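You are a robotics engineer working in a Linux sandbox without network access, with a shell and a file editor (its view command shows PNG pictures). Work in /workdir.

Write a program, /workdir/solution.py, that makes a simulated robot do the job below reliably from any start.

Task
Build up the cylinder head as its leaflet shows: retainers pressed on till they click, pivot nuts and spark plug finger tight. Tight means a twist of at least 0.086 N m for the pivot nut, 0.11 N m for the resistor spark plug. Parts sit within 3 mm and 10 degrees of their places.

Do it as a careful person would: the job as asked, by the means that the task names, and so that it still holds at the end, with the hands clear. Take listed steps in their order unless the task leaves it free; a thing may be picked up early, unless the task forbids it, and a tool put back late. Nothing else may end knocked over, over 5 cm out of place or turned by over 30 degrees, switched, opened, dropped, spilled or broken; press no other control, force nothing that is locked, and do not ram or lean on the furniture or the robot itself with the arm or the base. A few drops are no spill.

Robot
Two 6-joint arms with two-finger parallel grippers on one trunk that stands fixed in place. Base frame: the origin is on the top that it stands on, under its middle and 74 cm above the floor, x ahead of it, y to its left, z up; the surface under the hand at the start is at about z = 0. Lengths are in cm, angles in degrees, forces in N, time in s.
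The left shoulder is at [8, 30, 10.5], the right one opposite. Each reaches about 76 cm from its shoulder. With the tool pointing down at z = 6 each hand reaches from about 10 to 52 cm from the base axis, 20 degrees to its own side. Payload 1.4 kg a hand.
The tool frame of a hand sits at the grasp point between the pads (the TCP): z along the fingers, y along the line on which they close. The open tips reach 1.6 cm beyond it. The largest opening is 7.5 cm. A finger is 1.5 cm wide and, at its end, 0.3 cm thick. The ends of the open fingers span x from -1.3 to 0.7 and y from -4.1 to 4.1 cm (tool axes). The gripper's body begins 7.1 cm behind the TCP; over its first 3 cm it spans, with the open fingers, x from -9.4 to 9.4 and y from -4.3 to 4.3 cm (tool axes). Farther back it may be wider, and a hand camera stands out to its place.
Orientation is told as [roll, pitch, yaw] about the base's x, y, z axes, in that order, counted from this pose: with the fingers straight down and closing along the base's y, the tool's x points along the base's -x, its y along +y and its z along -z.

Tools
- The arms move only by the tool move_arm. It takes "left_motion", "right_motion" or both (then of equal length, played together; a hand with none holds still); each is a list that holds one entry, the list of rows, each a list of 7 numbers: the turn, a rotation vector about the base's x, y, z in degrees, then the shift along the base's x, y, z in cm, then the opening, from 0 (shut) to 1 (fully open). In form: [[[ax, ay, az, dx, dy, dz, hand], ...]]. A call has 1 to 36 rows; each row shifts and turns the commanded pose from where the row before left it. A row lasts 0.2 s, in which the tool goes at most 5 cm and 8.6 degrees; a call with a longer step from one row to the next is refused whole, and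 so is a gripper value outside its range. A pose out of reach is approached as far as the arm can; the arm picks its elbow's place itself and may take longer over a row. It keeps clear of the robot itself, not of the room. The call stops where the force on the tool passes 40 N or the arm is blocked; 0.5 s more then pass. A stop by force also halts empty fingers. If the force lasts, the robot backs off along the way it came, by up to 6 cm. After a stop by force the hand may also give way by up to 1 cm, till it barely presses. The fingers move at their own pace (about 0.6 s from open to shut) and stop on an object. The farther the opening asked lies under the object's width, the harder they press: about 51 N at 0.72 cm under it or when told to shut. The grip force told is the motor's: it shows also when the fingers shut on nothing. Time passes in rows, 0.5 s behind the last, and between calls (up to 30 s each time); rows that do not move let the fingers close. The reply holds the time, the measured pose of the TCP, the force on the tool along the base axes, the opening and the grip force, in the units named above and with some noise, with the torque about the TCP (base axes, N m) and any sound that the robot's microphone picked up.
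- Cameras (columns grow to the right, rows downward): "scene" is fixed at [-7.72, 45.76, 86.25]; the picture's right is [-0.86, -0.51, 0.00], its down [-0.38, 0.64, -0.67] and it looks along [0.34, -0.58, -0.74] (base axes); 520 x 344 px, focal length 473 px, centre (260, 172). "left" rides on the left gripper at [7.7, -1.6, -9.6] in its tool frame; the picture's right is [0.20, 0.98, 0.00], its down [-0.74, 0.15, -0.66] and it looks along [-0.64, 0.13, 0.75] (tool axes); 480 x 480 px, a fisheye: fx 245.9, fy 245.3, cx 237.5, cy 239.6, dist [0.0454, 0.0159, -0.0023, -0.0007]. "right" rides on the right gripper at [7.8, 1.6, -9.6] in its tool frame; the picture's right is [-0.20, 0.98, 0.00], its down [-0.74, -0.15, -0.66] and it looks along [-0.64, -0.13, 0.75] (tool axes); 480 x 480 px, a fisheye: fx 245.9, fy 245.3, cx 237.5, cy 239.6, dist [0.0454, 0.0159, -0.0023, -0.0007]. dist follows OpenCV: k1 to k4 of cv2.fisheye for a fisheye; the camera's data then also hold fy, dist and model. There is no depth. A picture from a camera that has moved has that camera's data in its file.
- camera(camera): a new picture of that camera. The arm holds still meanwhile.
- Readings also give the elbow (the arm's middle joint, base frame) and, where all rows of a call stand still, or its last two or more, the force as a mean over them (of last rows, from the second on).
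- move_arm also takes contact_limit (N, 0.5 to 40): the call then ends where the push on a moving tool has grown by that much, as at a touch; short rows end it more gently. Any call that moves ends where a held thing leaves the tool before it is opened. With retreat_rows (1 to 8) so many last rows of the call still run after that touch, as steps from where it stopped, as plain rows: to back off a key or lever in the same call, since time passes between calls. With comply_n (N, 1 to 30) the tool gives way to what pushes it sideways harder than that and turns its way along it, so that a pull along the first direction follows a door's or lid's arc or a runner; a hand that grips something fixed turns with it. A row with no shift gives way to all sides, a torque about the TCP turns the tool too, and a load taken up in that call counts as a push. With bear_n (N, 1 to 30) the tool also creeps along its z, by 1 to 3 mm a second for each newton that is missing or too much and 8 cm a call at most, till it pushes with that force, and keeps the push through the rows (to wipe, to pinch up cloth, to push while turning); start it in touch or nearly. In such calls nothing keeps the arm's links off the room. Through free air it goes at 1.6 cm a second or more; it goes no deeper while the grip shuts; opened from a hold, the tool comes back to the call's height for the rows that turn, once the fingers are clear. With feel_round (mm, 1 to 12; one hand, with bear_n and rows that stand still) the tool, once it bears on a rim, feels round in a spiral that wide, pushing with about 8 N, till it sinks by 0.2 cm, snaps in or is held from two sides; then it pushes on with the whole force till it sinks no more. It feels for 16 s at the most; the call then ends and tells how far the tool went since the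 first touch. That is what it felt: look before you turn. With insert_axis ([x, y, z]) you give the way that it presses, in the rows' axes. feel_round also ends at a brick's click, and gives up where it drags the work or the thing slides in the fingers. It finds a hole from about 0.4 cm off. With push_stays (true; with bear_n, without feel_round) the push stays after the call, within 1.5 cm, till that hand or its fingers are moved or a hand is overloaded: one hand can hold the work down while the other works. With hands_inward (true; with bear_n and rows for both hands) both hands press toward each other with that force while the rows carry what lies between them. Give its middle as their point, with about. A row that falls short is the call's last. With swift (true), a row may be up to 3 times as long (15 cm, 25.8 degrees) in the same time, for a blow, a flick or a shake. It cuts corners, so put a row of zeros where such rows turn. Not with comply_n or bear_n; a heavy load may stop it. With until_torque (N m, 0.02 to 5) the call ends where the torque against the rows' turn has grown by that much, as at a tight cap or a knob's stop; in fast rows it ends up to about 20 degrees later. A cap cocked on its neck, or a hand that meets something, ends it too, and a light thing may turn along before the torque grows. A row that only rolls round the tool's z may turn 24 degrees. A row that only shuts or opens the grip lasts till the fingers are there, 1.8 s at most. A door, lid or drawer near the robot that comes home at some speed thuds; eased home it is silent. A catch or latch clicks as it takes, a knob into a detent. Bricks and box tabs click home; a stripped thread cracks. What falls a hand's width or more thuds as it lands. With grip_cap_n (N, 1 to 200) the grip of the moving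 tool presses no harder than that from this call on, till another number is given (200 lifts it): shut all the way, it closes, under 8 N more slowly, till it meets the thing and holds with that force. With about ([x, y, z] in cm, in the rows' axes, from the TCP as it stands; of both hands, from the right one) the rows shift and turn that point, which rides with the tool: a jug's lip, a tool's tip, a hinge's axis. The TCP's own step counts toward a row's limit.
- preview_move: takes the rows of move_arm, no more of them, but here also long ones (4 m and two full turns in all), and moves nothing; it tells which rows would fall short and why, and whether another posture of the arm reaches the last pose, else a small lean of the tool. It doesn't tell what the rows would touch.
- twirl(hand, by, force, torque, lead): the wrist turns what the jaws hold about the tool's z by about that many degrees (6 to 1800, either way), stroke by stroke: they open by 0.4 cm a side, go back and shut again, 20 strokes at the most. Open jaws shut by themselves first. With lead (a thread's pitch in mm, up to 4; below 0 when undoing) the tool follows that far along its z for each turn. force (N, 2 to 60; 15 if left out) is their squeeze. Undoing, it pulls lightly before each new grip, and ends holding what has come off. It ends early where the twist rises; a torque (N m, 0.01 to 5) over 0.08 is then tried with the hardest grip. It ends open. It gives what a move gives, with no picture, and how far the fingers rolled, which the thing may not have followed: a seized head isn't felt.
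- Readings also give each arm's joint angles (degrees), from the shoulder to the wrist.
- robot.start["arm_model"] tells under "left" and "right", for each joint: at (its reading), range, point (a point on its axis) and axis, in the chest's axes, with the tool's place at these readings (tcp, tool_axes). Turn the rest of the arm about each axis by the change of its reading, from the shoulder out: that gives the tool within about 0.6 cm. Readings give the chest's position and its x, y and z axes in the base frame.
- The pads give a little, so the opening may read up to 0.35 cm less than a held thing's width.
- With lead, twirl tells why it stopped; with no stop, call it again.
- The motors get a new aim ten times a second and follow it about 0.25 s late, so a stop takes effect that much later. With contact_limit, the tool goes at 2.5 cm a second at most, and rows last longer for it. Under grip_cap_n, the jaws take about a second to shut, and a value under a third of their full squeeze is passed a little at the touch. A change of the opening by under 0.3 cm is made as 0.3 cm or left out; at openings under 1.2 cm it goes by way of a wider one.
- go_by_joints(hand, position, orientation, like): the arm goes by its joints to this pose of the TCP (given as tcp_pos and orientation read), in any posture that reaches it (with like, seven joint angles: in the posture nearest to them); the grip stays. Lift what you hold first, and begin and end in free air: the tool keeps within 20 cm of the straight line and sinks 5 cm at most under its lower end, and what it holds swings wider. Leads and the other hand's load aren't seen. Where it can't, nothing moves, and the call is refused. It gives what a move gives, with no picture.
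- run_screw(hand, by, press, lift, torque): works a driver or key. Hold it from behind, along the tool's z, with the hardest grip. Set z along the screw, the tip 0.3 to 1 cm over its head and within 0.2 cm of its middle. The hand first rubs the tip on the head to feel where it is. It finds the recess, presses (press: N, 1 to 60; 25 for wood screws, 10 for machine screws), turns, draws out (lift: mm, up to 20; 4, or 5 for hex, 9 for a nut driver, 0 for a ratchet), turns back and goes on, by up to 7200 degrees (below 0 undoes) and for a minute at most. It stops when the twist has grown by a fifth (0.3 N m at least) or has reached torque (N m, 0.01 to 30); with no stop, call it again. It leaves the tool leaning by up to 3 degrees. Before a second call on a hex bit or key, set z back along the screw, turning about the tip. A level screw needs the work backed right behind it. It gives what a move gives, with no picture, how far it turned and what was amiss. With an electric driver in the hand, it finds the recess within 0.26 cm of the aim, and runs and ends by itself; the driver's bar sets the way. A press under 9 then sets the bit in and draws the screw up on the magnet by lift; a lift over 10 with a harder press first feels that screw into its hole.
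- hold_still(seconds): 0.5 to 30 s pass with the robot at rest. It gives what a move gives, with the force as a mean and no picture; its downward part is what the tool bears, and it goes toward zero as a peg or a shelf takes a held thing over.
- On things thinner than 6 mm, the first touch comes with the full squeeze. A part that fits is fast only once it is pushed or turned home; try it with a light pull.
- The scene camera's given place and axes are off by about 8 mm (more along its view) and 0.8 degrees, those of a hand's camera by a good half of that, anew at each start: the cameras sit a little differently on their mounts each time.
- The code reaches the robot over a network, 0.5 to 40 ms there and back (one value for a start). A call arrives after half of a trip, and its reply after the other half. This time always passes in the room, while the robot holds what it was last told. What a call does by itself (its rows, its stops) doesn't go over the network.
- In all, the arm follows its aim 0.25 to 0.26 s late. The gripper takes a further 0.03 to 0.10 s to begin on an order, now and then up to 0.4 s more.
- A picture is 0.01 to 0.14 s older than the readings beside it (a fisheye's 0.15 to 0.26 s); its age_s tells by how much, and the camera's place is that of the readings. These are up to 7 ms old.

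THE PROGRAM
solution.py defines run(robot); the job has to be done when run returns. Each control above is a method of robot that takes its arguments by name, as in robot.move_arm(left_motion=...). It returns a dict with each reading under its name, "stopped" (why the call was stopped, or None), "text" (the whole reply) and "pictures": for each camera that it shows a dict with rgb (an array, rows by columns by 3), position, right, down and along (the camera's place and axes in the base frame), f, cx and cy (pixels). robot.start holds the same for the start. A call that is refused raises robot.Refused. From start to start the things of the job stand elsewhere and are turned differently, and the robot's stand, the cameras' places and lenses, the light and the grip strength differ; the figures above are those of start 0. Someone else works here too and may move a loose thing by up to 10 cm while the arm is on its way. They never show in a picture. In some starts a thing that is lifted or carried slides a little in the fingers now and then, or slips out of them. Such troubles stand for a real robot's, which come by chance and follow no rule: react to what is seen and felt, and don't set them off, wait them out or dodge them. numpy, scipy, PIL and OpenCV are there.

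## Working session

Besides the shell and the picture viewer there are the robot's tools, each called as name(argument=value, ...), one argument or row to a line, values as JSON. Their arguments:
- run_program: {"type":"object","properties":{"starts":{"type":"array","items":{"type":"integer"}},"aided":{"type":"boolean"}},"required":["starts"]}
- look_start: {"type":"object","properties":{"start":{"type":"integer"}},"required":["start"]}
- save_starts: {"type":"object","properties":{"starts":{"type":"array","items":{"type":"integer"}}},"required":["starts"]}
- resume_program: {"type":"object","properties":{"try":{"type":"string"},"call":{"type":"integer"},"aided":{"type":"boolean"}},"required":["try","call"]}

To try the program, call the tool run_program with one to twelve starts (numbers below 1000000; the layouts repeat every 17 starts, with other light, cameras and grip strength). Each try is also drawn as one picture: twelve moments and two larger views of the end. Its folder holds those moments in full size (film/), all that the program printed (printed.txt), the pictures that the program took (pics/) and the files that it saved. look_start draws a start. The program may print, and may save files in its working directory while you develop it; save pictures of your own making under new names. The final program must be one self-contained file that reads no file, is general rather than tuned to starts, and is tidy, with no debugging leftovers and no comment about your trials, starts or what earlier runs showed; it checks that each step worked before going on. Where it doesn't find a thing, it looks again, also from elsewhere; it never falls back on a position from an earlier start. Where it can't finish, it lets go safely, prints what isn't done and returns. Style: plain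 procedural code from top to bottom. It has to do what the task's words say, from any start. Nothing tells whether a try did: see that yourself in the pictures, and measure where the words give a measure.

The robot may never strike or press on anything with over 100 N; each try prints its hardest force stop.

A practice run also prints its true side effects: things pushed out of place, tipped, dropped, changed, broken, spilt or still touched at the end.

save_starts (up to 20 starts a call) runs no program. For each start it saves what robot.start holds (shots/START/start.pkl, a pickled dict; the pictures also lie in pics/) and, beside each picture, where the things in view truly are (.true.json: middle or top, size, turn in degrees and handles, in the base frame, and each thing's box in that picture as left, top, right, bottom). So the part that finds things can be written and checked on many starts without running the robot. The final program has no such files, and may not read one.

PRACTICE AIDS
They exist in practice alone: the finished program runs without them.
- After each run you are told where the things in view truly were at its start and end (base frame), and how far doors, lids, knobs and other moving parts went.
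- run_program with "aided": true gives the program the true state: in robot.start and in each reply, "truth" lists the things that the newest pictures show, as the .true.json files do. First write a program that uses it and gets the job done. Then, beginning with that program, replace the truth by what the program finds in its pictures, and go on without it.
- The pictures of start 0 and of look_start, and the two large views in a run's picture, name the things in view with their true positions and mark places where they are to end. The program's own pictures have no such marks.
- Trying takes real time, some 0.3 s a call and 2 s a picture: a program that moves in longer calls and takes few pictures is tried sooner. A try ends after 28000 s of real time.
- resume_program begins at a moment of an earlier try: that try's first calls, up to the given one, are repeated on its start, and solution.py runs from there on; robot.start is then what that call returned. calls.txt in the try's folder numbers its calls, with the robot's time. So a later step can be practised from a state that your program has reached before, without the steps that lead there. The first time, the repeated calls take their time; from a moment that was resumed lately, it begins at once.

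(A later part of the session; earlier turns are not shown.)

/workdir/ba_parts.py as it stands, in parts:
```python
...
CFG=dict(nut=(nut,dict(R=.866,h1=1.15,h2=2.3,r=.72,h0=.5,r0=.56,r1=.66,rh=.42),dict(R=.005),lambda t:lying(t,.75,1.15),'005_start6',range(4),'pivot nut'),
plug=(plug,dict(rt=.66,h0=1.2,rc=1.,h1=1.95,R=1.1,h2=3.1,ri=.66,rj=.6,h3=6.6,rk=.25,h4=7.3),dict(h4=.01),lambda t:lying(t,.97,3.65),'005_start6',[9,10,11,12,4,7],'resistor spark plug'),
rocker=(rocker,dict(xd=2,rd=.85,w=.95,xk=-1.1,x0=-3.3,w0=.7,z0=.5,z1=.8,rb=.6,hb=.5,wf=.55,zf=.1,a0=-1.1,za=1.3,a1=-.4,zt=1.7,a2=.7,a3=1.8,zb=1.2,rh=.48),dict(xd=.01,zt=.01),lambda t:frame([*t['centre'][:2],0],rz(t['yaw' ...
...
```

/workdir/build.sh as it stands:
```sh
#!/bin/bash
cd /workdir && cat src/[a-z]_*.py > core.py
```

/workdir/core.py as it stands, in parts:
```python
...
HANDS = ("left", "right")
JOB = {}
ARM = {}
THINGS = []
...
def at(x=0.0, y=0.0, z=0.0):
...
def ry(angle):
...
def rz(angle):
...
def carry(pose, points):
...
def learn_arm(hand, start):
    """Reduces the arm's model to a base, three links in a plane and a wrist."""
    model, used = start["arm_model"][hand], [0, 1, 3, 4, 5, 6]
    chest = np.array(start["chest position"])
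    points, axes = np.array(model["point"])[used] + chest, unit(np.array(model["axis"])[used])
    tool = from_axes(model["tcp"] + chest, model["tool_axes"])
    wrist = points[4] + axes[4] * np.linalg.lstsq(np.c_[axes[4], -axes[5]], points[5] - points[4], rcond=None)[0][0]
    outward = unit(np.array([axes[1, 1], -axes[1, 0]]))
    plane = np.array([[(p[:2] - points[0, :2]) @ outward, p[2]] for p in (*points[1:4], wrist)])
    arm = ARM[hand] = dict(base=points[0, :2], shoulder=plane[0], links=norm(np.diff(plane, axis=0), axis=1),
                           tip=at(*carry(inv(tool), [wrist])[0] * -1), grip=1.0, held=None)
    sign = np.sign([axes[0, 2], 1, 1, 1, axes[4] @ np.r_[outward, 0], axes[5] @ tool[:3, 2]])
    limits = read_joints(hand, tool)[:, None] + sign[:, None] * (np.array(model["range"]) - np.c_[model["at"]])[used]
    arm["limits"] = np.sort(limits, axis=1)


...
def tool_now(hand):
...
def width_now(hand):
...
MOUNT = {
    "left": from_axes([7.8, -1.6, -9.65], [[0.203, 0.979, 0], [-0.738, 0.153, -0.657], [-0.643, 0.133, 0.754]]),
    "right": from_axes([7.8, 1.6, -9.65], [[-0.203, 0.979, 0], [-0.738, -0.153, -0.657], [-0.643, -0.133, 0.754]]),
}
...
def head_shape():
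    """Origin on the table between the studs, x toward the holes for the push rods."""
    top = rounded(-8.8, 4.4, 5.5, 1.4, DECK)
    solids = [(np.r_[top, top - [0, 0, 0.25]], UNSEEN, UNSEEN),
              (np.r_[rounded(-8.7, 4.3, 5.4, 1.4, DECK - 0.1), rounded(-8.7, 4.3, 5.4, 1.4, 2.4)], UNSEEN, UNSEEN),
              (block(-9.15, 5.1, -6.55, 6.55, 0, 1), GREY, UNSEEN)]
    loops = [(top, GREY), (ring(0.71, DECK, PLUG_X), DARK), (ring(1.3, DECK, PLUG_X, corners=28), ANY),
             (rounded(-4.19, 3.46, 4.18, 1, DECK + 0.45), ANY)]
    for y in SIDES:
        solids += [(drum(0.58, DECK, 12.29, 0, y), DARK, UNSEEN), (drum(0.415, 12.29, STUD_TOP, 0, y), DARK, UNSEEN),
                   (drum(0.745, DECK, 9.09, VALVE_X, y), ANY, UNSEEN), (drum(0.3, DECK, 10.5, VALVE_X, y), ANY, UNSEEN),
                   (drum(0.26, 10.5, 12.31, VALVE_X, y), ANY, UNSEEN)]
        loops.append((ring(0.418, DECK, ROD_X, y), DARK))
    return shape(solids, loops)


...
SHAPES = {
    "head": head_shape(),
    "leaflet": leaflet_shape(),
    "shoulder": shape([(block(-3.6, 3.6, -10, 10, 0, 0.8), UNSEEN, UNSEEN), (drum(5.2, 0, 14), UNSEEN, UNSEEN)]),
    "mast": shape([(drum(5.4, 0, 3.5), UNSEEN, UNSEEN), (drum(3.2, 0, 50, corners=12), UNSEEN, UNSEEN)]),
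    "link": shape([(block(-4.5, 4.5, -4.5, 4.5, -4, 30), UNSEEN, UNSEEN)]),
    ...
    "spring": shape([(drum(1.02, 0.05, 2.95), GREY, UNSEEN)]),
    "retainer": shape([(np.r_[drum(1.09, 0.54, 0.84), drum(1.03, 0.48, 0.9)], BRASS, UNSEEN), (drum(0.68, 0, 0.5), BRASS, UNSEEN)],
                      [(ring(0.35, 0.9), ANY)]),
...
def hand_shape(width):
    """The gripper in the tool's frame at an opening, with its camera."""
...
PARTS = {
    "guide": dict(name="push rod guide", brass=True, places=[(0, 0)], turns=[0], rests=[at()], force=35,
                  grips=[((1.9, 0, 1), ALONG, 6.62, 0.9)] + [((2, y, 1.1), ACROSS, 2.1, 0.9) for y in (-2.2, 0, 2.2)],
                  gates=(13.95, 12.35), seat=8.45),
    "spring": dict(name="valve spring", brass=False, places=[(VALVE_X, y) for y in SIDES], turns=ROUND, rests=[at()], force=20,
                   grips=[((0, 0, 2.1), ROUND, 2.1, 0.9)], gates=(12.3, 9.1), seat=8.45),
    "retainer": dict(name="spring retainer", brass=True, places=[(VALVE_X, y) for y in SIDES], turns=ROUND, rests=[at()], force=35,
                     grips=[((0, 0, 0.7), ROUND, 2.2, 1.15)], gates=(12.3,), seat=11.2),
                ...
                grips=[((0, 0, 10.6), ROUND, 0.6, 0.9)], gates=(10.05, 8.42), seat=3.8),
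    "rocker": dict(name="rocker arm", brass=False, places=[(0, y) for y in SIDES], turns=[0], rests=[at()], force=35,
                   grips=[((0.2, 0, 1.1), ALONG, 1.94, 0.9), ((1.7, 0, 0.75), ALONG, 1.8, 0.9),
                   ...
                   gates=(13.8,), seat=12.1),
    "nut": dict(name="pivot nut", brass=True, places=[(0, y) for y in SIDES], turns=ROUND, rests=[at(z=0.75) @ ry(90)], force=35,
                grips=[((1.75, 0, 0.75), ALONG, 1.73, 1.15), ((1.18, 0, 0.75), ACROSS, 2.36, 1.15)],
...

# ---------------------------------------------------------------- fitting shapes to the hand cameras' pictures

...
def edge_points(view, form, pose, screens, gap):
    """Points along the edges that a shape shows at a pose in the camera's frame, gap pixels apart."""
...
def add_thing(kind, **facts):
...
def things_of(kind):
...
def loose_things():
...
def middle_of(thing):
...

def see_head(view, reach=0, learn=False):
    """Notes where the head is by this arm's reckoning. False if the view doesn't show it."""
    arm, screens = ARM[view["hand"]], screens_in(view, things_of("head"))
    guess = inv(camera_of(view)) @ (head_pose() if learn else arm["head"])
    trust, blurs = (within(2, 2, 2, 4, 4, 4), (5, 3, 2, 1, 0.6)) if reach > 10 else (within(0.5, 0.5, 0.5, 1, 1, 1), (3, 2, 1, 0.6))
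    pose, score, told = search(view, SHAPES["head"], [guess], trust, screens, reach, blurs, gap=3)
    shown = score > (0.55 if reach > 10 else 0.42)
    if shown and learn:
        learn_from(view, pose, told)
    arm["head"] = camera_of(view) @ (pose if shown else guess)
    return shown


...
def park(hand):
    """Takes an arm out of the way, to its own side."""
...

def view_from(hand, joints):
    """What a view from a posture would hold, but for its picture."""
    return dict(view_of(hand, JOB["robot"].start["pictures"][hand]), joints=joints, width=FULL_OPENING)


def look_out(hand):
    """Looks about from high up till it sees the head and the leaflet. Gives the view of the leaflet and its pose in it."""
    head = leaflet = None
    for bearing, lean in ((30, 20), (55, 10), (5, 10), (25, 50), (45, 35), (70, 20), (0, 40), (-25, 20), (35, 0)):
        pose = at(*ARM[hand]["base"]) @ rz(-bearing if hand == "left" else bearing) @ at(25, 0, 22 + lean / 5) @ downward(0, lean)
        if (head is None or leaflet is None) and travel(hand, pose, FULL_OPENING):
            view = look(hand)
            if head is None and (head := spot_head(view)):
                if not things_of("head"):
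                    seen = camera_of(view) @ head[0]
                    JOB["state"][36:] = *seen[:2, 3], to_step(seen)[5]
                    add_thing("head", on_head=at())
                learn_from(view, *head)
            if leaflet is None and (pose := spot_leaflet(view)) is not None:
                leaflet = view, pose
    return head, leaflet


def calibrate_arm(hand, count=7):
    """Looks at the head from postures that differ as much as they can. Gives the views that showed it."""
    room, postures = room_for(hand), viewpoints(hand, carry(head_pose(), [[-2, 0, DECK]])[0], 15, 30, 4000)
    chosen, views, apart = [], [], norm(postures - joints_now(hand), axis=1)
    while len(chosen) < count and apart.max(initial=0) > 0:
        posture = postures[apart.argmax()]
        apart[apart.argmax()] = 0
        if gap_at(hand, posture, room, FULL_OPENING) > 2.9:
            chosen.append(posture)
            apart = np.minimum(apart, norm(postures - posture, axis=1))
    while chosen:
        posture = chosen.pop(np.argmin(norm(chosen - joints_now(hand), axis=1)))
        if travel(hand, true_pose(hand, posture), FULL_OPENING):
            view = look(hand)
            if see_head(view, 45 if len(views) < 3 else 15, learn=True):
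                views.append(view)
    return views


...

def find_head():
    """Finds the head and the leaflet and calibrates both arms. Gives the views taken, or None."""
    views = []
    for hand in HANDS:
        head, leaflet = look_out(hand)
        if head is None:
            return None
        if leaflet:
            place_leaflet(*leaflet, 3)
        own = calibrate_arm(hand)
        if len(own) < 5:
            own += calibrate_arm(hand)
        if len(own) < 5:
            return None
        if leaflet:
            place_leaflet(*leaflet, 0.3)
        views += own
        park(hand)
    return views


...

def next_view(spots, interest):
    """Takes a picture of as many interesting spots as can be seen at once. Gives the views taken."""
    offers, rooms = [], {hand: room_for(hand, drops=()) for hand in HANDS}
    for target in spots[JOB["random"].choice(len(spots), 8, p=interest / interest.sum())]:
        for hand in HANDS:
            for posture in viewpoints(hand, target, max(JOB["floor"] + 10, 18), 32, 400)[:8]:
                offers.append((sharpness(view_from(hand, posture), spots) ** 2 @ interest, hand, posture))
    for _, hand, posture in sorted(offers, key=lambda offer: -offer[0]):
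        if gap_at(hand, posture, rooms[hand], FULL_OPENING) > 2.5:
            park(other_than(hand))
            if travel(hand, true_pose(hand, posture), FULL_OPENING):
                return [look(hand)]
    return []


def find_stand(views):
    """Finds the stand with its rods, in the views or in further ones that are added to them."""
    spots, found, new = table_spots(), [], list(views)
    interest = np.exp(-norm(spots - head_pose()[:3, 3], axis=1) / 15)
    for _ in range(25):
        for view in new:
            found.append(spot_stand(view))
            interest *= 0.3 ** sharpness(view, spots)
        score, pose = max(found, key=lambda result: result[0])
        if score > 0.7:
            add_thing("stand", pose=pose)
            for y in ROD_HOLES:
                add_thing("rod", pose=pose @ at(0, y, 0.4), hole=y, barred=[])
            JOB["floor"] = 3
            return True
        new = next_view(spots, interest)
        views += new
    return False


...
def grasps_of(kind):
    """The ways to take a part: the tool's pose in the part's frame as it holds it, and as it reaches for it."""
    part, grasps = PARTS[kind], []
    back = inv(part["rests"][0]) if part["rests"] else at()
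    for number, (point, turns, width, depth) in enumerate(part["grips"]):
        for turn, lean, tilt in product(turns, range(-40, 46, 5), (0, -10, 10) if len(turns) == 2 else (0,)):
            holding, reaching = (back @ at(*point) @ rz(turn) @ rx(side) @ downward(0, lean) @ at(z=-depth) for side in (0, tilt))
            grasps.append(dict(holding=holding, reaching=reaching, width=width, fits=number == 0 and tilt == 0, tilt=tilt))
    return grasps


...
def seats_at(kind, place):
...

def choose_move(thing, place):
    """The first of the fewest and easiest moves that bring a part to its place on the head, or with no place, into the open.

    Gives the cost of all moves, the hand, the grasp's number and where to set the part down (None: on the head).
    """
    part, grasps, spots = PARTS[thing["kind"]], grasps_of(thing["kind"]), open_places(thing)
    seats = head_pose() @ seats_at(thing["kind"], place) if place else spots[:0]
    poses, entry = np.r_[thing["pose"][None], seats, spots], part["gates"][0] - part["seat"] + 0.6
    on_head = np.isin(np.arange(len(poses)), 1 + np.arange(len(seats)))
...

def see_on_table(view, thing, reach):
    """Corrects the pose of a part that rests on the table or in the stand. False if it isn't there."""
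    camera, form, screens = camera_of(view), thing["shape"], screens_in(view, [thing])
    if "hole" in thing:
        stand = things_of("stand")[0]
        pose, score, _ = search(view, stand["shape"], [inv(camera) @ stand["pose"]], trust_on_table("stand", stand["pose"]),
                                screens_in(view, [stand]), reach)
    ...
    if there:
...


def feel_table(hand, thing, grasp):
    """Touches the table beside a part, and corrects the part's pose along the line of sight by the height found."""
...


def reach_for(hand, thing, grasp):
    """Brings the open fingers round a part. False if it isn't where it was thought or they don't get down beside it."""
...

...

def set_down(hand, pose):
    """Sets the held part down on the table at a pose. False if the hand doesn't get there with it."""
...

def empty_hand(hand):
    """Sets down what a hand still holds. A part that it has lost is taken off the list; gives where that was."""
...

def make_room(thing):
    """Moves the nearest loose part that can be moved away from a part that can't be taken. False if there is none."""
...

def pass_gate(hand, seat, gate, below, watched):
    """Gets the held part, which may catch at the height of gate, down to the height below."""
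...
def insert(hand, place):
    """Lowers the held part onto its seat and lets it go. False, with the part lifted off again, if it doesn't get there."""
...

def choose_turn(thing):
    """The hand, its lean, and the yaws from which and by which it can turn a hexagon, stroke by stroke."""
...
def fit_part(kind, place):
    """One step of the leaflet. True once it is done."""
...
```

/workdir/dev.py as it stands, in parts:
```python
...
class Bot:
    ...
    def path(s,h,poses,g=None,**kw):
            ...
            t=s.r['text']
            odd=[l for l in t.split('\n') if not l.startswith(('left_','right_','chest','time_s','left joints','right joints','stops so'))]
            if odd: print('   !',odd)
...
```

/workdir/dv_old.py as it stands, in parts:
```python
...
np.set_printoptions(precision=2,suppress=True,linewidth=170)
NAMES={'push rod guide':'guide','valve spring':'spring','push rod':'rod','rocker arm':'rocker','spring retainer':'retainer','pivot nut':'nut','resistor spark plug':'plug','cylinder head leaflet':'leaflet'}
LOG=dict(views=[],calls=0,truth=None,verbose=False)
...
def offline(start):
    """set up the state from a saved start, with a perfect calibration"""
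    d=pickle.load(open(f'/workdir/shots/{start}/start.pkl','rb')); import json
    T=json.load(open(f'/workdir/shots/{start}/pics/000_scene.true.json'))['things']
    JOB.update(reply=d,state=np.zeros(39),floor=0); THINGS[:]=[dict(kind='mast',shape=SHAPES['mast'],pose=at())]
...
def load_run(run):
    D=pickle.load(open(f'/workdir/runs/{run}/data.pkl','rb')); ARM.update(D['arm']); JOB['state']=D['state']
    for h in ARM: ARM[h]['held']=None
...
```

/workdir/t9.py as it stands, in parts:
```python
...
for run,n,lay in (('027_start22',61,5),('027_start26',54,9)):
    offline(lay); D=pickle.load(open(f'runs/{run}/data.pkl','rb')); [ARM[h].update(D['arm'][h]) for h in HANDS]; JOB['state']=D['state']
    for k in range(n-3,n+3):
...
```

```bash
cd /workdir && cp dv.py dv_old2.py && cat > dv.py <<'EOF'
"""development harness: traces core.run"""
import sys,pickle,time,copy,os,json,traceback
sys.path.insert(0,'/workdir')
import numpy as np, core
from core import *
np.set_printoptions(precision=2,suppress=True,linewidth=200)
NAMES={'push rod guide':'guide','valve spring':'spring','push rod':'rod','rocker arm':'rocker','spring retainer':'retainer','pivot nut':'nut','resistor spark plug':'plug','cylinder head leaflet':'leaflet'}
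LOG=dict(views=[],calls=0,truth=None,stack=[],replies=[],infit=0)
def say(*a): print(f"[{LOG['calls']}]"+' '*len(LOG['stack']),*a)
class Spy:
    def __init__(s,robot,start=None): s.robot=robot; s.start=start or robot.start; s.Refused=robot.Refused; LOG['truth']=robot.start.get('truth')
    def __getattr__(s,n):
        def f(**k):
            try: r=getattr(s.robot,n)(**k)
            except s.Refused as e: say('REFUSED',n,e); raise
            LOG['calls']+=1
            if r.get('truth'): LOG['truth']=r['truth']
            LOG['replies'].append((LOG['calls'],n,'/'.join(LOG['stack']),{a:b for a,b in r.items() if a not in('pictures','truth','arm_model')},{h:ARM[h].get('command') for h in ARM}))
            if n!='camera':
                odd=[l for l in r['text'].split('\n') if l and not l.startswith(('left_','right_','chest','time_s','left joints','right joints','stops so'))]
                if odd: say('!',n,'/'.join(LOG['stack']),odd)
            return r
        return f
_view_of=core.view_of
def view_of2(hand,picture):
    v=_view_of(hand,picture)
    if 'view_from' not in LOG['stack']:
        v.update(tag='/'.join(LOG['stack'][-2:]),call=LOG['calls'],truth=LOG['truth'],state=JOB['state'].copy(),mount=ARM[hand].get('mount'),fits=[],
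             things=[{k:x for k,x in t.items() if k!='shape'} for t in THINGS],heads={h:ARM[h].get('head') for h in ARM},held={h:next((i for i,t in enumerate(THINGS) if t is ARM[h]['held']),None) for h in ARM},
             reply={a:b for a,b in JOB['reply'].items() if a.startswith(HANDS)}); LOG['views'].append(v)
        for old in LOG['views'][:-40]:
            if 'rgb' in old and old['call']>LOG.get('keep',1e9): old.pop('rgb'); old.pop('image')
    return v
core.view_of=view_of2
def kind_of(form): return next((k for k,s in SHAPES.items() if s is form),'hand')
def wrap_fit(name):
    f=getattr(core,name)
    def g(view,form,*a,**k):
        LOG['infit']+=1
        try: r=f(view,form,*a,**k)
        finally: LOG['infit']-=1
        if not LOG['infit'] and 'fits' in view:
            view['fits'].append((kind_of(form),r[0],r[1])); LOG['score_'+('head' if form is SHAPES['head'] else 'part')]=r[1]
            for v,link,_ in k.get('others',()): v['fits'].append((kind_of(form),link@r[0],r[1]))
        return r
    setattr(core,name,g)
wrap_fit('fit'); wrap_fit('search')
def short(x):
    if isinstance(x,dict): return x.get('kind') or x.get('hand') or '{}'
    if isinstance(x,np.ndarray): return str(x[:3,3]) if x.shape==(4,4) else str(x) if x.size<7 else f'<{x.shape}>'
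    if isinstance(x,(float,np.floating)): return f'{x:.2f}'
    if isinstance(x,(tuple,list)): return '('+','.join(map(short,x))+')' if len(x)<6 else f'<{len(x)}>'
    return str(x)
def trace(name,after=None,enter=False):
    if not hasattr(core,name): return
    f=getattr(core,name)
    def g(*a,**k):
        if enter: say(name,*map(short,a),'...')
        LOG['stack'].append(name); t=time.process_time()
        try: r=f(*a,**k)
        finally: LOG['stack'].pop()
        t=time.process_time()-t
        x=after(r,*a) if after else ''
        if x is not None: say(name,*([] if enter else map(short,a)),'->',short(r),x,f'({t:.0f}s)' if t>2 else '')
        return r
    setattr(core,name,g)
quiet=lambda *a:None
def status(h):
    r=JOB['reply']; return f"F {r[h+'_force']} w {r[h+'_grip_width']}"
def tr(kind,near=None):
    T=[t for t in LOG['truth'] or [] if NAMES.get(t['name'])==kind]
    if near is not None and T: T=[min(T,key=lambda t:norm(np.array(t['centre'])-near))]
    return ' '.join(f"T{t['centre']} y{t['yaw']} t{t['tilt']} z{t['foot_top_z']}" for t in T)
def trt(thing): return tr(thing['kind'],middle_of(thing))
def listing(*a): return '\n'+'\n'.join(f"      {t['kind']} {middle_of(t)} {t.get('merit',0):.2f} {trt(t)}" for t in loose_things())
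def descr_move(r,thing,place):
    if r[1] is None: return ''
    g=grasps_of(thing['kind']); g=g[r[2]%len(g)]; z=(thing['pose']@g['reaching'])[:3,2]
    return f"at {middle_of(thing)} lean {np.degrees(np.arccos(-z[2])):.0f} tilt {g.get('tilt')} w {g['width']}"
def loc(r,h,*a):
    t=ARM[h]['held']; return f"tilt {r[:2,2]*57.3} s {LOG.get('score_head',0):.2f} {LOG.get('score_part',0):.2f} ih {t['in_hand'][:3,3]} {status(h)} {trt(t)}"
for n in ('view_from','align','settle','wiggle','reach_for','next_view','let_go','park','calibrate_arm','look_out','scan'): trace(n,quiet)
trace('travel',lambda r,*a:None if r else 'NO WAY')
trace('see_head',lambda r,*a:None if r else f"score {LOG['score_head']:.2f}")
trace('see_on_table',lambda r,v,t,*a:f"{LOG['score_part']:.2f} {middle_of(t)}"+('' if r else ' '+trt(t)))
trace('find_head',lambda r:f"{JOB['state'][36:]} {[t['pose'][:2,3] for t in things_of('leaflet')]} {tr('leaflet')}")
trace('find_stand',lambda r,*a:f"{[t['pose'][:2,3] for t in things_of('rod')]} {tr('rod')}")
trace('survey',listing); trace('choose_move',descr_move); trace('locate',loc)
trace('pick',lambda r,h,t,*a:status(h)+' '+trt(t)); trace('feel_table',lambda r,h,*a:f"{carry(tool_now(h),hand_shape(round(width_now(h),1))['corners'])[:,2].min():.2f}")
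for n in ('set_down','empty_hand','make_room','watch','press','choose_turn','tighten','insert','pass_gate','check_part','seated','clear_off','take_off'): trace(n)
def ckpt(name):
    J={k:v for k,v in JOB.items() if k not in('robot','reply')}
    pickle.dump((J,ARM,THINGS,LOG['calls'],{k:v for k,v in JOB['robot'].start.items()}),open(f'ck{name}.pkl','wb'))
STEPS=[(kind,place) for kind,part in PARTS.items() for place in part['places']]
_fit_part=core.fit_part
def fit_part2(kind,place,*a):
    n=STEPS.index((kind,place)); ckpt(n); LOG.setdefault('keep',LOG['calls']); print(f"=== step {n} {kind} {place} call {LOG['calls']} t {JOB['reply']['time_s']} cpu {time.process_time():.0f}")
    if n>=LOG.get('stop',99): raise StopIteration
    return _fit_part(kind,place,*a)
core.fit_part=fit_part2
def save():
    pickle.dump(dict(pics=[{k:x for k,x in v.items() if k not in('image','rgb')} for v in LOG['views']],arm={h:{k:x for k,x in ARM[h].items() if k!='held'} for h in ARM},state=JOB.get('state'),replies=LOG['replies']),open('data.pkl','wb'))
def guarded(f):
    try: f()
    except StopIteration: pass
    except Exception: print(traceback.format_exc())
    finally: save(); print('END calls',LOG['calls'],'pics',len(LOG['views']),'t',JOB['reply']['time_s'],'cpu',round(time.process_time()))
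def run(robot): guarded(lambda:core.run(Spy(robot)))
def restore(robot,run,n):
    J,A,T,c,start=pickle.load(open(f'/workdir/runs/{run}/ck{n}.pkl','rb')); JOB.update(J,robot=Spy(robot,start),reply=robot.start); ARM.update(A); THINGS[:]=T; LOG['calls']=c
    for t in THINGS: t['shape']=SHAPES[t['kind']]
def resume(robot,run,n,stop=99):
    restore(robot,run,n); LOG['stop']=stop
    def go():
        for s in STEPS[n:]:
            if not core.fit_part(*s): print('FAILED',s); break
        for h in HANDS: core.empty_hand(h); core.park(h)
    guarded(go)
def true_part(t):
    k=NAMES[t['name']]; x,y,z=t['centre']; yaw=t['yaw']
    if k=='guide': return at(x,y)@rz(yaw+90)@at(-1)
    if k=='rocker': return at(x,y)@rz(yaw+90)@at(.2)
    if k=='nut': return at(x,y,.75)@rz(yaw-90)@ry(90)@at(z=-1.15)
    if k=='plug': return at(x,y,.97)@rz(yaw-90)@ry(90)@at(z=-3.65)
    if k=='rod': return at(x,y,.4)
    if k=='leaflet': return at(x,y)@rz(yaw+90)
    return at(x,y)
class Fake:
    def __init__(s,start): s.start=start
def offline(start):
    """set up the state from a saved start, with a perfect calibration"""
    d=pickle.load(open(f'/workdir/shots/{start}/start.pkl','rb'))
    T=json.load(open(f'/workdir/shots/{start}/pics/000_scene.true.json'))['things']
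    JOB.update(reply=d,robot=Fake(d),state=np.zeros(39),floor=3,random=np.random.default_rng(0)); THINGS.clear(); add_thing('mast',pose=at())
    for h in HANDS: learn_arm(h,d); ARM[h]['mount']=MOUNT[h]; add_thing('shoulder',pose=at(*ARM[h]['base']))
    rods=np.mean([t['centre'] for t in T if t['name']=='push rod'],axis=0)
    JOB['state'][36:38]=rods[:2]-[4.1,-17.9]
    add_thing('head',on_head=at()); add_thing('stand',pose=at(*rods[:2]))
    for t in T:
        k=NAMES[t['name']]; add_thing(k,pose=true_part(t),barred=[],**({} if k=='leaflet' else dict(hole=0) if k=='rod' else dict(merit=2)))
def load(run):
    D=pickle.load(open(f'/workdir/runs/{run}/data.pkl','rb')); ARM.update(D['arm']); JOB['state']=D['state']
    for h in ARM: ARM[h]['held']=None
    return D
def enter(run,v):
    """the state in which a view was taken"""
    v['rgb']=cv2.imread(f"/workdir/runs/{run}/pics/{v['call']:03d}_{v['hand']}.png")[:,:,::-1].copy(); v['image']=v['rgb'].astype(np.float32)
    JOB.update(state=v['state'].copy(),reply=v['reply']); THINGS[:]=[dict(t,shape=SHAPES[t['kind']]) for t in v['things']]
    for h in ARM: ARM[h]['head']=v['heads'].get(h); ARM[h]['held']=None if v['held'].get(h) is None else THINGS[v['held'][h]]
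    return v
EOF
cat > show.py <<'EOF'
"""show.py RUN calls cols [crop radius] -> v/a.png ; calls: python expr of call numbers, or a:b"""
from dv import *
run=sys.argv[1]; D=load(run); P=D['pics']; a=sys.argv[2]; cols=int(sys.argv[3]); R=int(sys.argv[4]) if len(sys.argv)>4 else 0
P=[p for p in P if int(a.split(':')[0])<=p['call']<=int(a.split(':')[1])] if ':' in a else [p for p in P if p['call'] in list(eval(a+','))]
I=[]; S=400 if cols>3 else 480
for v in P:
    enter(run,v); im=v['rgb'][:,:,::-1]; k=4 if R else 2; im=cv2.resize(im,None,fx=k,fy=k,interpolation=cv2.INTER_CUBIC); c=np.array([240,300.])
    for kind,pose,score in v['fits']:
        if kind=='hand': continue
        e=edge_points(v,SHAPES[kind],pose,[],2.5 if R else 3)
        if not os.environ.get('BARE'):
            for p in e['pixels']: cv2.circle(im,tuple(((p+.5)*k-.5).round().astype(int).tolist()),1,(0,255,0) if kind=='head' else (0,0,255),-1)
        if len(e['pixels']): c=e['pixels'].mean(0)
    if R:
        c=c.clip(R,480-R).astype(int); im=im[(c[1]-R)*k:(c[1]+R)*k,(c[0]-R)*k:(c[0]+R)*k]
    im=cv2.resize(im,(S,S),interpolation=cv2.INTER_AREA)
    cv2.putText(im,f"{v['call']} {v['hand'][0]} {v['tag']} "+' '.join(f'{s:.2f}' for _,_,s in v['fits'][-3:]),(3,S-6),0,.45,(0,255,255),1); I.append(im)
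I+=[0*I[0]]*(-len(I)%cols)
cv2.imwrite('/workdir/v/a.png',np.vstack([np.hstack(I[k:k+cols]) for k in range(0,len(I),cols)]))
EOF
cat > t_plan.py <<'EOF'
from dv import *
for s in map(int,sys.argv[1:]):
    offline(s); print('start',s,JOB['state'][36:],len(THINGS)); core.choose_move=choose_move
    for kind,place in STEPS:
        th=[t for t in things_of(kind) if 'on_head' not in t]
        if not th: print('  missing',kind); continue
        th=th[0]; out=[];t0=time.time(); p0=th['pose'][:2,3].round()
        for n in range(4):
            m=choose_move(th,place)
            if m[1] is None: out.append('NONE'); break
            out.append(f"{m[0]:.1f} {m[1]} "+descr_move(m,th,place).split('] ')[1])
            if m[3] is None: break
            th['pose']=m[3]
        th['on_head']=seats_at(kind,place)[0]@at(z=-2.8*(kind=='rod'))
        if len(out)>1 or 'NONE' in out or float(out[0].split()[0])>2.5 or time.time()-t0>3: print('  ',kind,p0,out,round(time.time()-t0,1))
EOF
./build.sh; ls shots; export OMP_NUM_THREADS=1; (timeout 500 python3 t_plan.py 0 1 2 3 4 5 6 7 8 > v/p1.txt 2>&1 &  timeout 500 python3 t_plan.py 9 10 11 12 13 14 15 16 > v/p2.txt 2>&1; wait); cat v/p1.txt v/p2.txt
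```

```text
0
1
10
11
12
13
14
15
16
2
3
4
5
6
7
8
9
start 0 [32. -4.  0.] 18
   guide [ 19. -20.] ['14.8 right lean 15 tilt 0 w 6.62', '10.1 right lean 15 tilt 0 w 6.62'] 0.8
   spring [12.  2.] ['4.8 right lean 15 tilt 0 w 2.1'] 0.7
   spring [18. -5.] ['5.0 right lean 20 tilt 0 w 2.1'] 0.7
   retainer [ 43. -18.] ['4.8 right lean 15 tilt 0 w 2.2'] 0.9
   retainer [37. 14.] ['5.0 left lean 15 tilt 0 w 2.2'] 0.9
   rod [ 36. -20.] ['5.3 right lean 25 tilt 0 w 0.6'] 0.1
   rod [ 36. -24.] ['5.5 right lean 25 tilt 0 w 0.6'] 0.1
   rocker [35.  7.] ['9.3 left lean 0 tilt 0 w 1.94', '5.0 right lean 20 tilt 0 w 1.94'] 0.6
   rocker [ 26. -29.] ['5.1 right lean 20 tilt 0 w 1.94'] 0.2
   nut [ 8. -4.] ['6.9 left lean 45 tilt 0 w 1.73'] 0.2
   nut [ 46. -26.] ['8.1 right lean 20 tilt 0 w 1.73'] 0.2
   plug [43. -6.] ['7.1 right lean 35 tilt 0 w 2.17'] 0.2
start 1 [37. 16.  0.] 18
   guide [27.  2.] ['14.1 left lean 0 tilt 0 w 6.62', '9.7 left lean 15 tilt 0 w 6.62'] 0.6
   spring [38. 35.] ['4.7 left lean 15 tilt 0 w 2.1'] 0.4
   spring [22.  8.] ['4.7 left lean 15 tilt 0 w 2.1'] 0.5
   retainer [39. 30.] ['4.7 left lean 10 tilt 0 w 2.2'] 0.8
   retainer [48. 10.] ['4.9 left lean 15 tilt 0 w 2.2'] 0.6
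   rod [41.  0.] ['5.3 left lean 25 tilt 0 w 0.6'] 0.1
   rod [41. -4.] ['5.4 left lean 25 tilt 0 w 0.6'] 0.0
   rocker [ 27. -21.] ['9.1 right lean 0 tilt 0 w 1.94', '4.8 left lean 15 tilt 0 w 1.94'] 0.4
   rocker [49. -2.] ['9.5 right lean 20 tilt 0 w 1.94', '4.7 left lean 15 tilt 0 w 1.94'] 0.3
   nut [47. -8.] ['6.9 right lean 35 tilt 0 w 1.73'] 0.1
   nut [ 37. -21.] ['8.1 right lean 40 tilt 0 w 1.73'] 0.1
   plug [49. 15.] ['6.8 left lean 45 tilt 0 w 2.17'] 0.1
start 2 [37.  6.  0.] 18
   guide [18.  1.] ['10.2 left lean 20 tilt 0 w 6.62'] 0.3
   spring [41. 32.] ['4.9 left lean 20 tilt 0 w 2.1'] 0.8
   spring [47.  3.] ['5.1 left lean 15 tilt 0 w 2.1'] 0.6
   retainer [35. 21.] ['4.9 left lean 15 tilt 0 w 2.2'] 0.7
   retainer [41. 18.] ['4.8 left lean 15 tilt 0 w 2.2'] 0.7
   rod [ 41. -10.] ['5.7 left lean 30 tilt 0 w 0.6'] 0.0
   rod [ 41. -14.] ['6.2 left lean 40 tilt 0 w 0.6'] 0.0
   rocker [ 54. -16.] ['5.7 right lean 30 tilt 0 w 1.94'] 0.2
   rocker [22. 17.] ['5.0 left lean 20 tilt 0 w 1.94'] 0.2
   nut [36. -3.] ['7.2 right lean 30 tilt 0 w 1.73'] 0.1
   nut [49. -5.] ['11.6 right lean 15 tilt 0 w 1.73', '6.9 left lean 35 tilt 0 w 1.73'] 0.2
   plug [22. -0.] ['6.9 right lean 35 tilt 0 w 2.17'] 0.1
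start 3 [27. -9.  0.] 18
   guide [  5. -12.] ['14.6 right lean 0 tilt 0 w 2.1', '9.7 right lean 10 tilt 0 w 6.62'] 0.6
   spring [11. -1.] ['4.8 right lean 15 tilt 0 w 2.1'] 0.6
   spring [37. -9.] ['4.8 right lean 15 tilt 0 w 2.1'] 0.7
   retainer [15. -2.] ['4.9 right lean 5 tilt 0 w 2.2'] 1.0
   retainer [38. -4.] ['4.8 right lean 15 tilt 0 w 2.2'] 0.8
   rod [ 31. -25.] ['5.3 right lean 25 tilt 0 w 0.6'] 0.1
   rod [ 31. -29.] ['5.3 right lean 25 tilt 0 w 0.6'] 0.1
   rocker [ 12. -18.] ['10.5 right lean 15 tilt 0 w 5.95', '4.8 right lean 15 tilt 0 w 1.94'] 0.7
   rocker [19. 12.] ['6.1 left lean 30 tilt 0 w 1.94'] 0.1
   nut [ 15. -28.] ['13.8 right lean 30 tilt 0 w 2.36', '6.8 left lean 35 tilt 0 w 1.73'] 0.5
   nut [ 27. -35.] ['6.9 right lean 35 tilt 0 w 1.73'] 0.1
   plug [ 37. -22.] ['7.3 right lean 35 tilt 0 w 2.17'] 0.1
start 4 [37. -4.  0.] 18
   guide [49.  3.] ['15.6 left lean 5 tilt 0 w 2.1', '10.3 right lean 20 tilt 0 w 6.62'] 0.6
   spring [39.  7.] ['5.4 left lean 25 tilt 0 w 2.1'] 0.9
   spring [33. 26.] ['5.3 left lean 20 tilt 0 w 2.1'] 0.9
   retainer [40. 15.] ['5.3 left lean 25 tilt 0 w 2.2'] 0.7
   retainer [ 20. -16.] ['4.9 right lean 15 tilt 0 w 2.2'] 0.8
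   rod [ 41. -20.] ['5.5 right lean 25 tilt 0 w 0.6'] 0.0
   rod [ 41. -24.] ['5.5 right lean 30 tilt 0 w 0.6'] 0.1
   rocker [26. 10.] ['5.0 right lean 20 tilt 0 w 1.94'] 0.1
   rocker [46. -9.] ['9.9 right lean 5 tilt 0 w 1.94', '5.2 right lean 25 tilt 0 w 1.94'] 0.3
   nut [ 46. -32.] ['8.1 right lean 20 tilt 0 w 1.73'] 0.1
   nut [ 38. -33.] ['7.0 right lean 45 tilt 0 w 1.73'] 0.1
   plug [24. -2.] ['7.0 right lean 30 tilt 0 w 2.17'] 0.2
start 5 [37. -4.  0.] 18
   guide [26. 14.] ['14.6 left lean 5 tilt 0 w 6.62', '10.3 right lean 20 tilt 0 w 6.62'] 0.6
   spring [39. 13.] ['5.2 right lean 25 tilt 0 w 2.1'] 0.6
   spring [37. 20.] ['5.3 left lean 20 tilt 0 w 2.1'] 0.9
   retainer [44.  8.] ['5.3 right lean 25 tilt 0 w 2.2'] 0.8
   retainer [34.  8.] ['5.0 right lean 20 tilt 0 w 2.2'] 0.7
   rod [ 41. -20.] ['5.5 right lean 25 tilt 0 w 0.6'] 0.0
   rod [ 41. -24.] ['5.5 right lean 30 tilt 0 w 0.6'] 0.1
   rocker [18. -7.] ['5.0 right lean 20 tilt 0 w 1.94'] 0.2
   rocker [ 32. -32.] ['9.5 right lean 0 tilt 0 w 1.94', '5.2 right lean 25 tilt 0 w 1.94'] 0.4
   nut [ 21. -15.] ['10.2 right lean 10 tilt 0 w 1.73'] 0.2
   nut [ 32. -25.] ['7.1 right lean 40 tilt 0 w 1.73'] 0.1
   plug [ 28. -13.] ['6.9 right lean 40 tilt 0 w 2.17'] 0.1
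start 6 [37.  6.  0.] 18
   guide [41. 20.] ['10.2 left lean 20 tilt 0 w 6.62'] 0.3
   spring [14. 10.] ['5.0 left lean 20 tilt 0 w 2.1'] 0.8
   spring [36. 22.] ['4.8 left lean 15 tilt 0 w 2.1'] 0.6
   retainer [24.  8.] ['5.0 left lean 15 tilt 0 w 2.2'] 1.0
   retainer [47.  5.] ['5.0 left lean 15 tilt 0 w 2.2'] 0.5
   rod [ 41. -10.] ['5.7 left lean 30 tilt 0 w 0.6'] 0.1
   rod [ 41. -14.] ['6.2 left lean 40 tilt 0 w 0.6'] 0.1
   rocker [25. -2.] ['6.2 left lean 30 tilt 0 w 1.94'] 0.2
   rocker [ 27. -25.] ['7.3 right lean 35 tilt 0 w 1.94'] 0.2
   nut [ 34. -14.] ['6.8 right lean 35 tilt 0 w 1.73'] 0.1
   nut [ 24. -36.] ['7.6 right lean 25 tilt 0 w 1.73'] 0.2
   plug [ 35. -23.] ['6.8 left lean 45 tilt 0 w 2.17'] 0.1
start 7 [37. 16.  0.] 18
   guide [47. 14.] ['14.8 left lean 5 tilt 0 w 2.1', '9.7 left lean 15 tilt 0 w 6.62'] 0.6
   spring [38. 41.] ['4.7 left lean 15 tilt 0 w 2.1'] 0.4
   spring [20. 16.] ['4.7 left lean 15 tilt 0 w 2.1'] 0.4
   retainer [23.  9.] ['4.7 left lean 10 tilt 0 w 2.2'] 0.6
   retainer [42. 28.] ['4.7 left lean 10 tilt 0 w 2.2'] 0.8
   rod [41.  0.] ['5.3 left lean 25 tilt 0 w 0.6'] 0.1
   rod [41. -4.] ['5.4 left lean 25 tilt 0 w 0.6'] 0.0
   rocker [ 13. -19.] ['5.7 left lean 30 tilt 0 w 1.94'] 0.2
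   rocker [16.  3.] ['9.1 left lean 0 tilt 0 w 1.94', '4.7 left lean 15 tilt 0 w 1.94'] 0.3
   nut [ 22. -12.] ['6.9 left lean 35 tilt 0 w 1.73'] 0.1
   nut [25.  0.] ['10.3 right lean 5 tilt 0 w 1.73'] 0.2
   plug [50. -1.] ['9.4 right lean 10 tilt 0 w 2.17'] 0.2
start 8 [37. -4.  0.] 18
   guide [41. 10.] ['12.9 left lean 30 tilt 0 w 6.62'] 0.4
   spring [47. 19.] ['5.4 left lean 25 tilt 0 w 2.1'] 0.7
   spring [ 45. -13.] ['5.0 right lean 20 tilt 0 w 2.1'] 0.5
   retainer [37. 19.] ['5.3 left lean 25 tilt 0 w 2.2'] 0.8
   retainer [30. 13.] ['4.9 right lean 20 tilt 0 w 2.2'] 0.9
   rod [ 41. -20.] ['5.5 right lean 25 tilt 0 w 0.6'] 0.1
   rod [ 41. -24.] ['5.5 right lean 30 tilt 0 w 0.6'] 0.1
   rocker [23.  7.] ['5.0 right lean 20 tilt 0 w 1.94'] 0.2
   rocker [47. -4.] ['NONE'] 0.5
   nut [ 33. -14.] ['7.4 right lean 30 tilt 0 w 1.73'] 0.2
   nut [ 21. -16.] ['6.9 left lean 45 tilt 0 w 1.73'] 0.1
   plug [41.  7.] ['6.8 right lean 45 tilt 0 w 2.17'] 0.1
start 9 [37. -4.  0.] 18
   guide [10. -3.] ['11.5 left lean 30 tilt 0 w 6.62'] 0.5
   spring [ 45. -14.] ['4.9 right lean 15 tilt 0 w 2.1'] 0.5
   spring [45. 22.] ['5.3 left lean 20 tilt 0 w 2.1'] 0.9
   retainer [41. 10.] ['5.0 right lean 20 tilt 0 w 2.2'] 0.5
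   retainer [34. 20.] ['5.0 left lean 20 tilt 0 w 2.2'] 0.9
   rod [ 41. -20.] ['5.5 right lean 25 tilt 0 w 0.6'] 0.1
   rod [ 41. -24.] ['5.5 right lean 30 tilt 0 w 0.6'] 0.1
   rocker [ 21. -15.] ['5.2 right lean 20 tilt 0 w 1.94'] 0.2
   rocker [ 29. -28.] ['5.2 right lean 25 tilt 0 w 1.94'] 0.2
   nut [ 27. -19.] ['10.0 right lean 5 tilt 0 w 1.73'] 0.2
   nut [ 20. -32.] ['7.1 right lean 35 tilt 0 w 1.73'] 0.1
   plug [19. -2.] ['6.8 right lean 40 tilt 0 w 2.17'] 0.2
start 10 [37.  6.  0.] 18
   guide [36. 25.] ['10.2 left lean 20 tilt 0 w 6.62'] 0.4
   spring [45. 30.] ['4.9 left lean 20 tilt 0 w 2.1'] 0.8
   spring [24.  6.] ['4.9 left lean 20 tilt 0 w 2.1'] 0.5
   retainer [24. 36.] ['4.9 left lean 15 tilt 0 w 2.2'] 0.8
   retainer [33. 16.] ['5.1 left lean 25 tilt 0 w 2.2'] 0.9
   rod [ 41. -10.] ['5.7 left lean 30 tilt 0 w 0.6'] 0.1
   rod [ 41. -14.] ['6.2 left lean 40 tilt 0 w 0.6'] 0.0
   rocker [48. 13.] ['5.1 left lean 20 tilt 0 w 1.94'] 0.2
   rocker [ 17. -22.] ['6.4 right lean 35 tilt 0 w 1.94'] 0.2
   nut [24. 14.] ['6.9 right lean 45 tilt 0 w 1.73'] 0.1
   nut [ 27. -22.] ['6.9 right lean 35 tilt 0 w 1.73'] 0.1
   plug [28. -4.] ['13.0 right lean 25 tilt 0 w 1.3', '6.8 left lean 45 tilt 0 w 2.17'] 0.7
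start 11 [32.  1.  0.] 18
   guide [18. -4.] ['14.7 left lean 0 tilt 0 w 6.62', '10.3 left lean 20 tilt 0 w 6.62'] 0.7
   spring [20. 16.] ['5.0 right lean 20 tilt 0 w 2.1'] 1.1
   spring [16.  4.] ['4.9 left lean 15 tilt 0 w 2.1'] 1.1
   retainer [ 5. 13.] ['5.0 left lean 15 tilt 0 w 2.2'] 0.9
   retainer [38. 17.] ['4.8 left lean 15 tilt 0 w 2.2'] 1.0
   rod [ 36. -15.] ['5.5 right lean 30 tilt 0 w 0.6'] 0.1
   rod [ 36. -19.] ['5.6 right lean 30 tilt 0 w 0.6'] 0.1
   rocker [ 53. -17.] ['6.0 right lean 25 tilt 0 w 1.94'] 0.1
   rocker [22. 10.] ['6.8 right lean 45 tilt 0 w 1.94'] 0.2
   nut [ 33. -17.] ['12.9 right lean 30 tilt 0 w 2.36', '6.8 right lean 35 tilt 0 w 1.73'] 0.5
   nut [28. -8.] ['7.2 right lean 30 tilt 0 w 1.73'] 0.2
   plug [38. 11.] ['12.8 left lean 20 tilt 0 w 2.17', '6.8 right lean 45 tilt 0 w 2.17'] 0.4
start 12 [ 37.   -14.05   0.  ] 18
   guide [19.  3.] ['14.1 left lean 5 tilt 0 w 6.62', '9.8 right lean 15 tilt 0 w 6.62'] 0.6
   spring [47.  7.] ['5.2 right lean 25 tilt 0 w 2.1'] 0.3
   spring [19. -9.] ['4.7 right lean 15 tilt 0 w 2.1'] 0.4
   retainer [ 23. -10.] ['4.8 right lean 20 tilt 0 w 2.2'] 0.8
   retainer [34.  8.] ['4.8 right lean 15 tilt 0 w 2.2'] 0.6
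   rod [ 41. -30.] ['5.3 right lean 25 tilt 0 w 0.6'] 0.0
   rod [ 41. -34.] ['5.3 right lean 25 tilt 0 w 0.6'] 0.0
   rocker [ 33. -26.] ['4.7 right lean 15 tilt 0 w 1.94'] 0.2
   rocker [34. -1.] ['4.8 right lean 15 tilt 0 w 1.94'] 0.2
   nut [ 28. -50.] ['7.9 right lean 20 tilt 0 w 1.73'] 0.1
   nut [ 28. -43.] ['7.6 right lean 25 tilt 0 w 1.73'] 0.1
   plug [ 17. -38.] ['7.5 right lean 30 tilt 0 w 2.17'] 0.1
start 13 [27.  6.  0.] 18
   guide [41. 24.] ['9.8 left lean 15 tilt 0 w 6.62'] 0.3
   spring [37.  4.] ['4.9 left lean 15 tilt 0 w 2.1'] 0.9
   spring [25. 21.] ['4.8 left lean 15 tilt 0 w 2.1'] 0.9
   retainer [30. 22.] ['4.8 left lean 10 tilt 0 w 2.2'] 1.1
   retainer [-1. 21.] ['4.9 left lean 10 tilt 0 w 2.2'] 1.0
   rod [ 31. -10.] ['5.4 left lean 25 tilt 0 w 0.6'] 0.1
   rod [ 31. -14.] ['5.5 left lean 30 tilt 0 w 0.6'] 0.0
   rocker [ 15. -20.] ['11.4 right lean 0 tilt 0 w 1.8', '5.1 right lean 15 tilt 0 w 1.94'] 0.7
   rocker [ 22. -22.] ['5.4 right lean 25 tilt 0 w 1.94'] 0.2
   nut [11. 17.] ['10.5 right lean 5 tilt 0 w 1.73'] 0.3
   nut [ 36. -14.] ['9.7 left lean 15 tilt 0 w 1.73'] 0.2
   plug [ 17. -19.] ['6.9 left lean 40 tilt 0 w 2.17'] 0.1
start 14 [37. -4.  0.] 17
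   guide [47. 21.] ['14.7 left lean 5 tilt 0 w 6.62', '10.3 right lean 20 tilt 0 w 6.62'] 0.6
   spring [27.  8.] ['4.9 right lean 20 tilt 0 w 2.1'] 0.6
   spring [44.  8.] ['5.3 left lean 20 tilt 0 w 2.1'] 0.9
   retainer [27. 16.] ['4.9 right lean 20 tilt 0 w 2.2'] 0.5
   retainer [ 47. -10.] ['4.9 right lean 15 tilt 0 w 2.2'] 0.5
   rod [ 41. -20.] ['5.5 right lean 25 tilt 0 w 0.6'] 0.0
   rod [ 41. -24.] ['5.5 right lean 30 tilt 0 w 0.6'] 0.1
   rocker [37. 11.] ['5.9 left lean 35 tilt 0 w 1.94'] 0.2
  missing rocker
   nut [ 25. -41.] ['7.9 right lean 20 tilt 0 w 1.73'] 0.1
   nut [ 20. -25.] ['6.9 right lean 35 tilt 0 w 1.73'] 0.1
   plug [ 35. -26.] ['6.9 right lean 40 tilt 0 w 2.17'] 0.1
start 15 [37. 16.  0.] 18
   guide [46.  3.] ['15.1 right lean 20 tilt 0 w 2.1', '9.7 left lean 15 tilt 0 w 6.62'] 0.7
   spring [26. 38.] ['4.7 left lean 15 tilt 0 w 2.1'] 0.4
   spring [30. 27.] ['4.7 left lean 15 tilt 0 w 2.1'] 0.4
   retainer [40. 33.] ['4.7 left lean 10 tilt 0 w 2.2'] 0.9
   retainer [42. 26.] ['5.0 left lean 20 tilt 0 w 2.2'] 0.9
   rod [41.  0.] ['5.3 left lean 25 tilt 0 w 0.6'] 0.0
   rod [41. -4.] ['5.4 left lean 25 tilt 0 w 0.6'] 0.0
   rocker [ 38. -20.] ['9.2 right lean 5 tilt 0 w 1.94', '4.8 left lean 15 tilt 0 w 1.94'] 0.4
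   rocker [35.  1.] ['9.1 right lean 0 tilt 0 w 1.94', '4.7 left lean 15 tilt 0 w 1.94'] 0.4
   nut [15. -8.] ['7.3 right lean 30 tilt 0 w 1.73'] 0.1
   nut [20. 13.] ['8.6 left lean 15 tilt 0 w 1.73'] 0.2
   plug [26.  7.] ['14.6 left lean 45 tilt 0 w 1.3', '6.8 left lean 45 tilt 0 w 2.17'] 0.5
start 16 [37.  1.  0.] 18
   guide [43. 26.] ['10.7 left lean 25 tilt 0 w 6.62'] 0.3
   spring [37. 10.] ['5.2 left lean 20 tilt 0 w 2.1'] 0.7
   spring [24. 17.] ['4.9 left lean 15 tilt 0 w 2.1'] 0.9
   retainer [50.  2.] ['5.1 left lean 20 tilt 0 w 2.2'] 0.5
   retainer [45. 12.] ['4.9 left lean 15 tilt 0 w 2.2'] 0.7
   rod [ 41. -15.] ['5.6 right lean 30 tilt 0 w 0.6'] 0.1
   rod [ 41. -19.] ['5.9 right lean 35 tilt 0 w 0.6'] 0.1
   rocker [ 33. -20.] ['8.3 right lean 20 tilt 0 w 1.94'] 0.3
   rocker [ 31. -40.] ['5.6 right lean 30 tilt 0 w 1.94'] 0.2
   nut [ 19. -25.] ['7.5 right lean 25 tilt 0 w 1.73'] 0.1
   nut [46. -8.] ['11.4 right lean 10 tilt 0 w 1.73', '6.8 left lean 40 tilt 0 w 1.73'] 0.3
   plug [ 34. -28.] ['6.8 left lean 45 tilt 0 w 2.17'] 0.1
```

```bash
cd /workdir && cat > solution.py <<'EOF'
import sys; sys.path.insert(0,'/workdir')
from dv import run
EOF
```

```text
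(no output)
```

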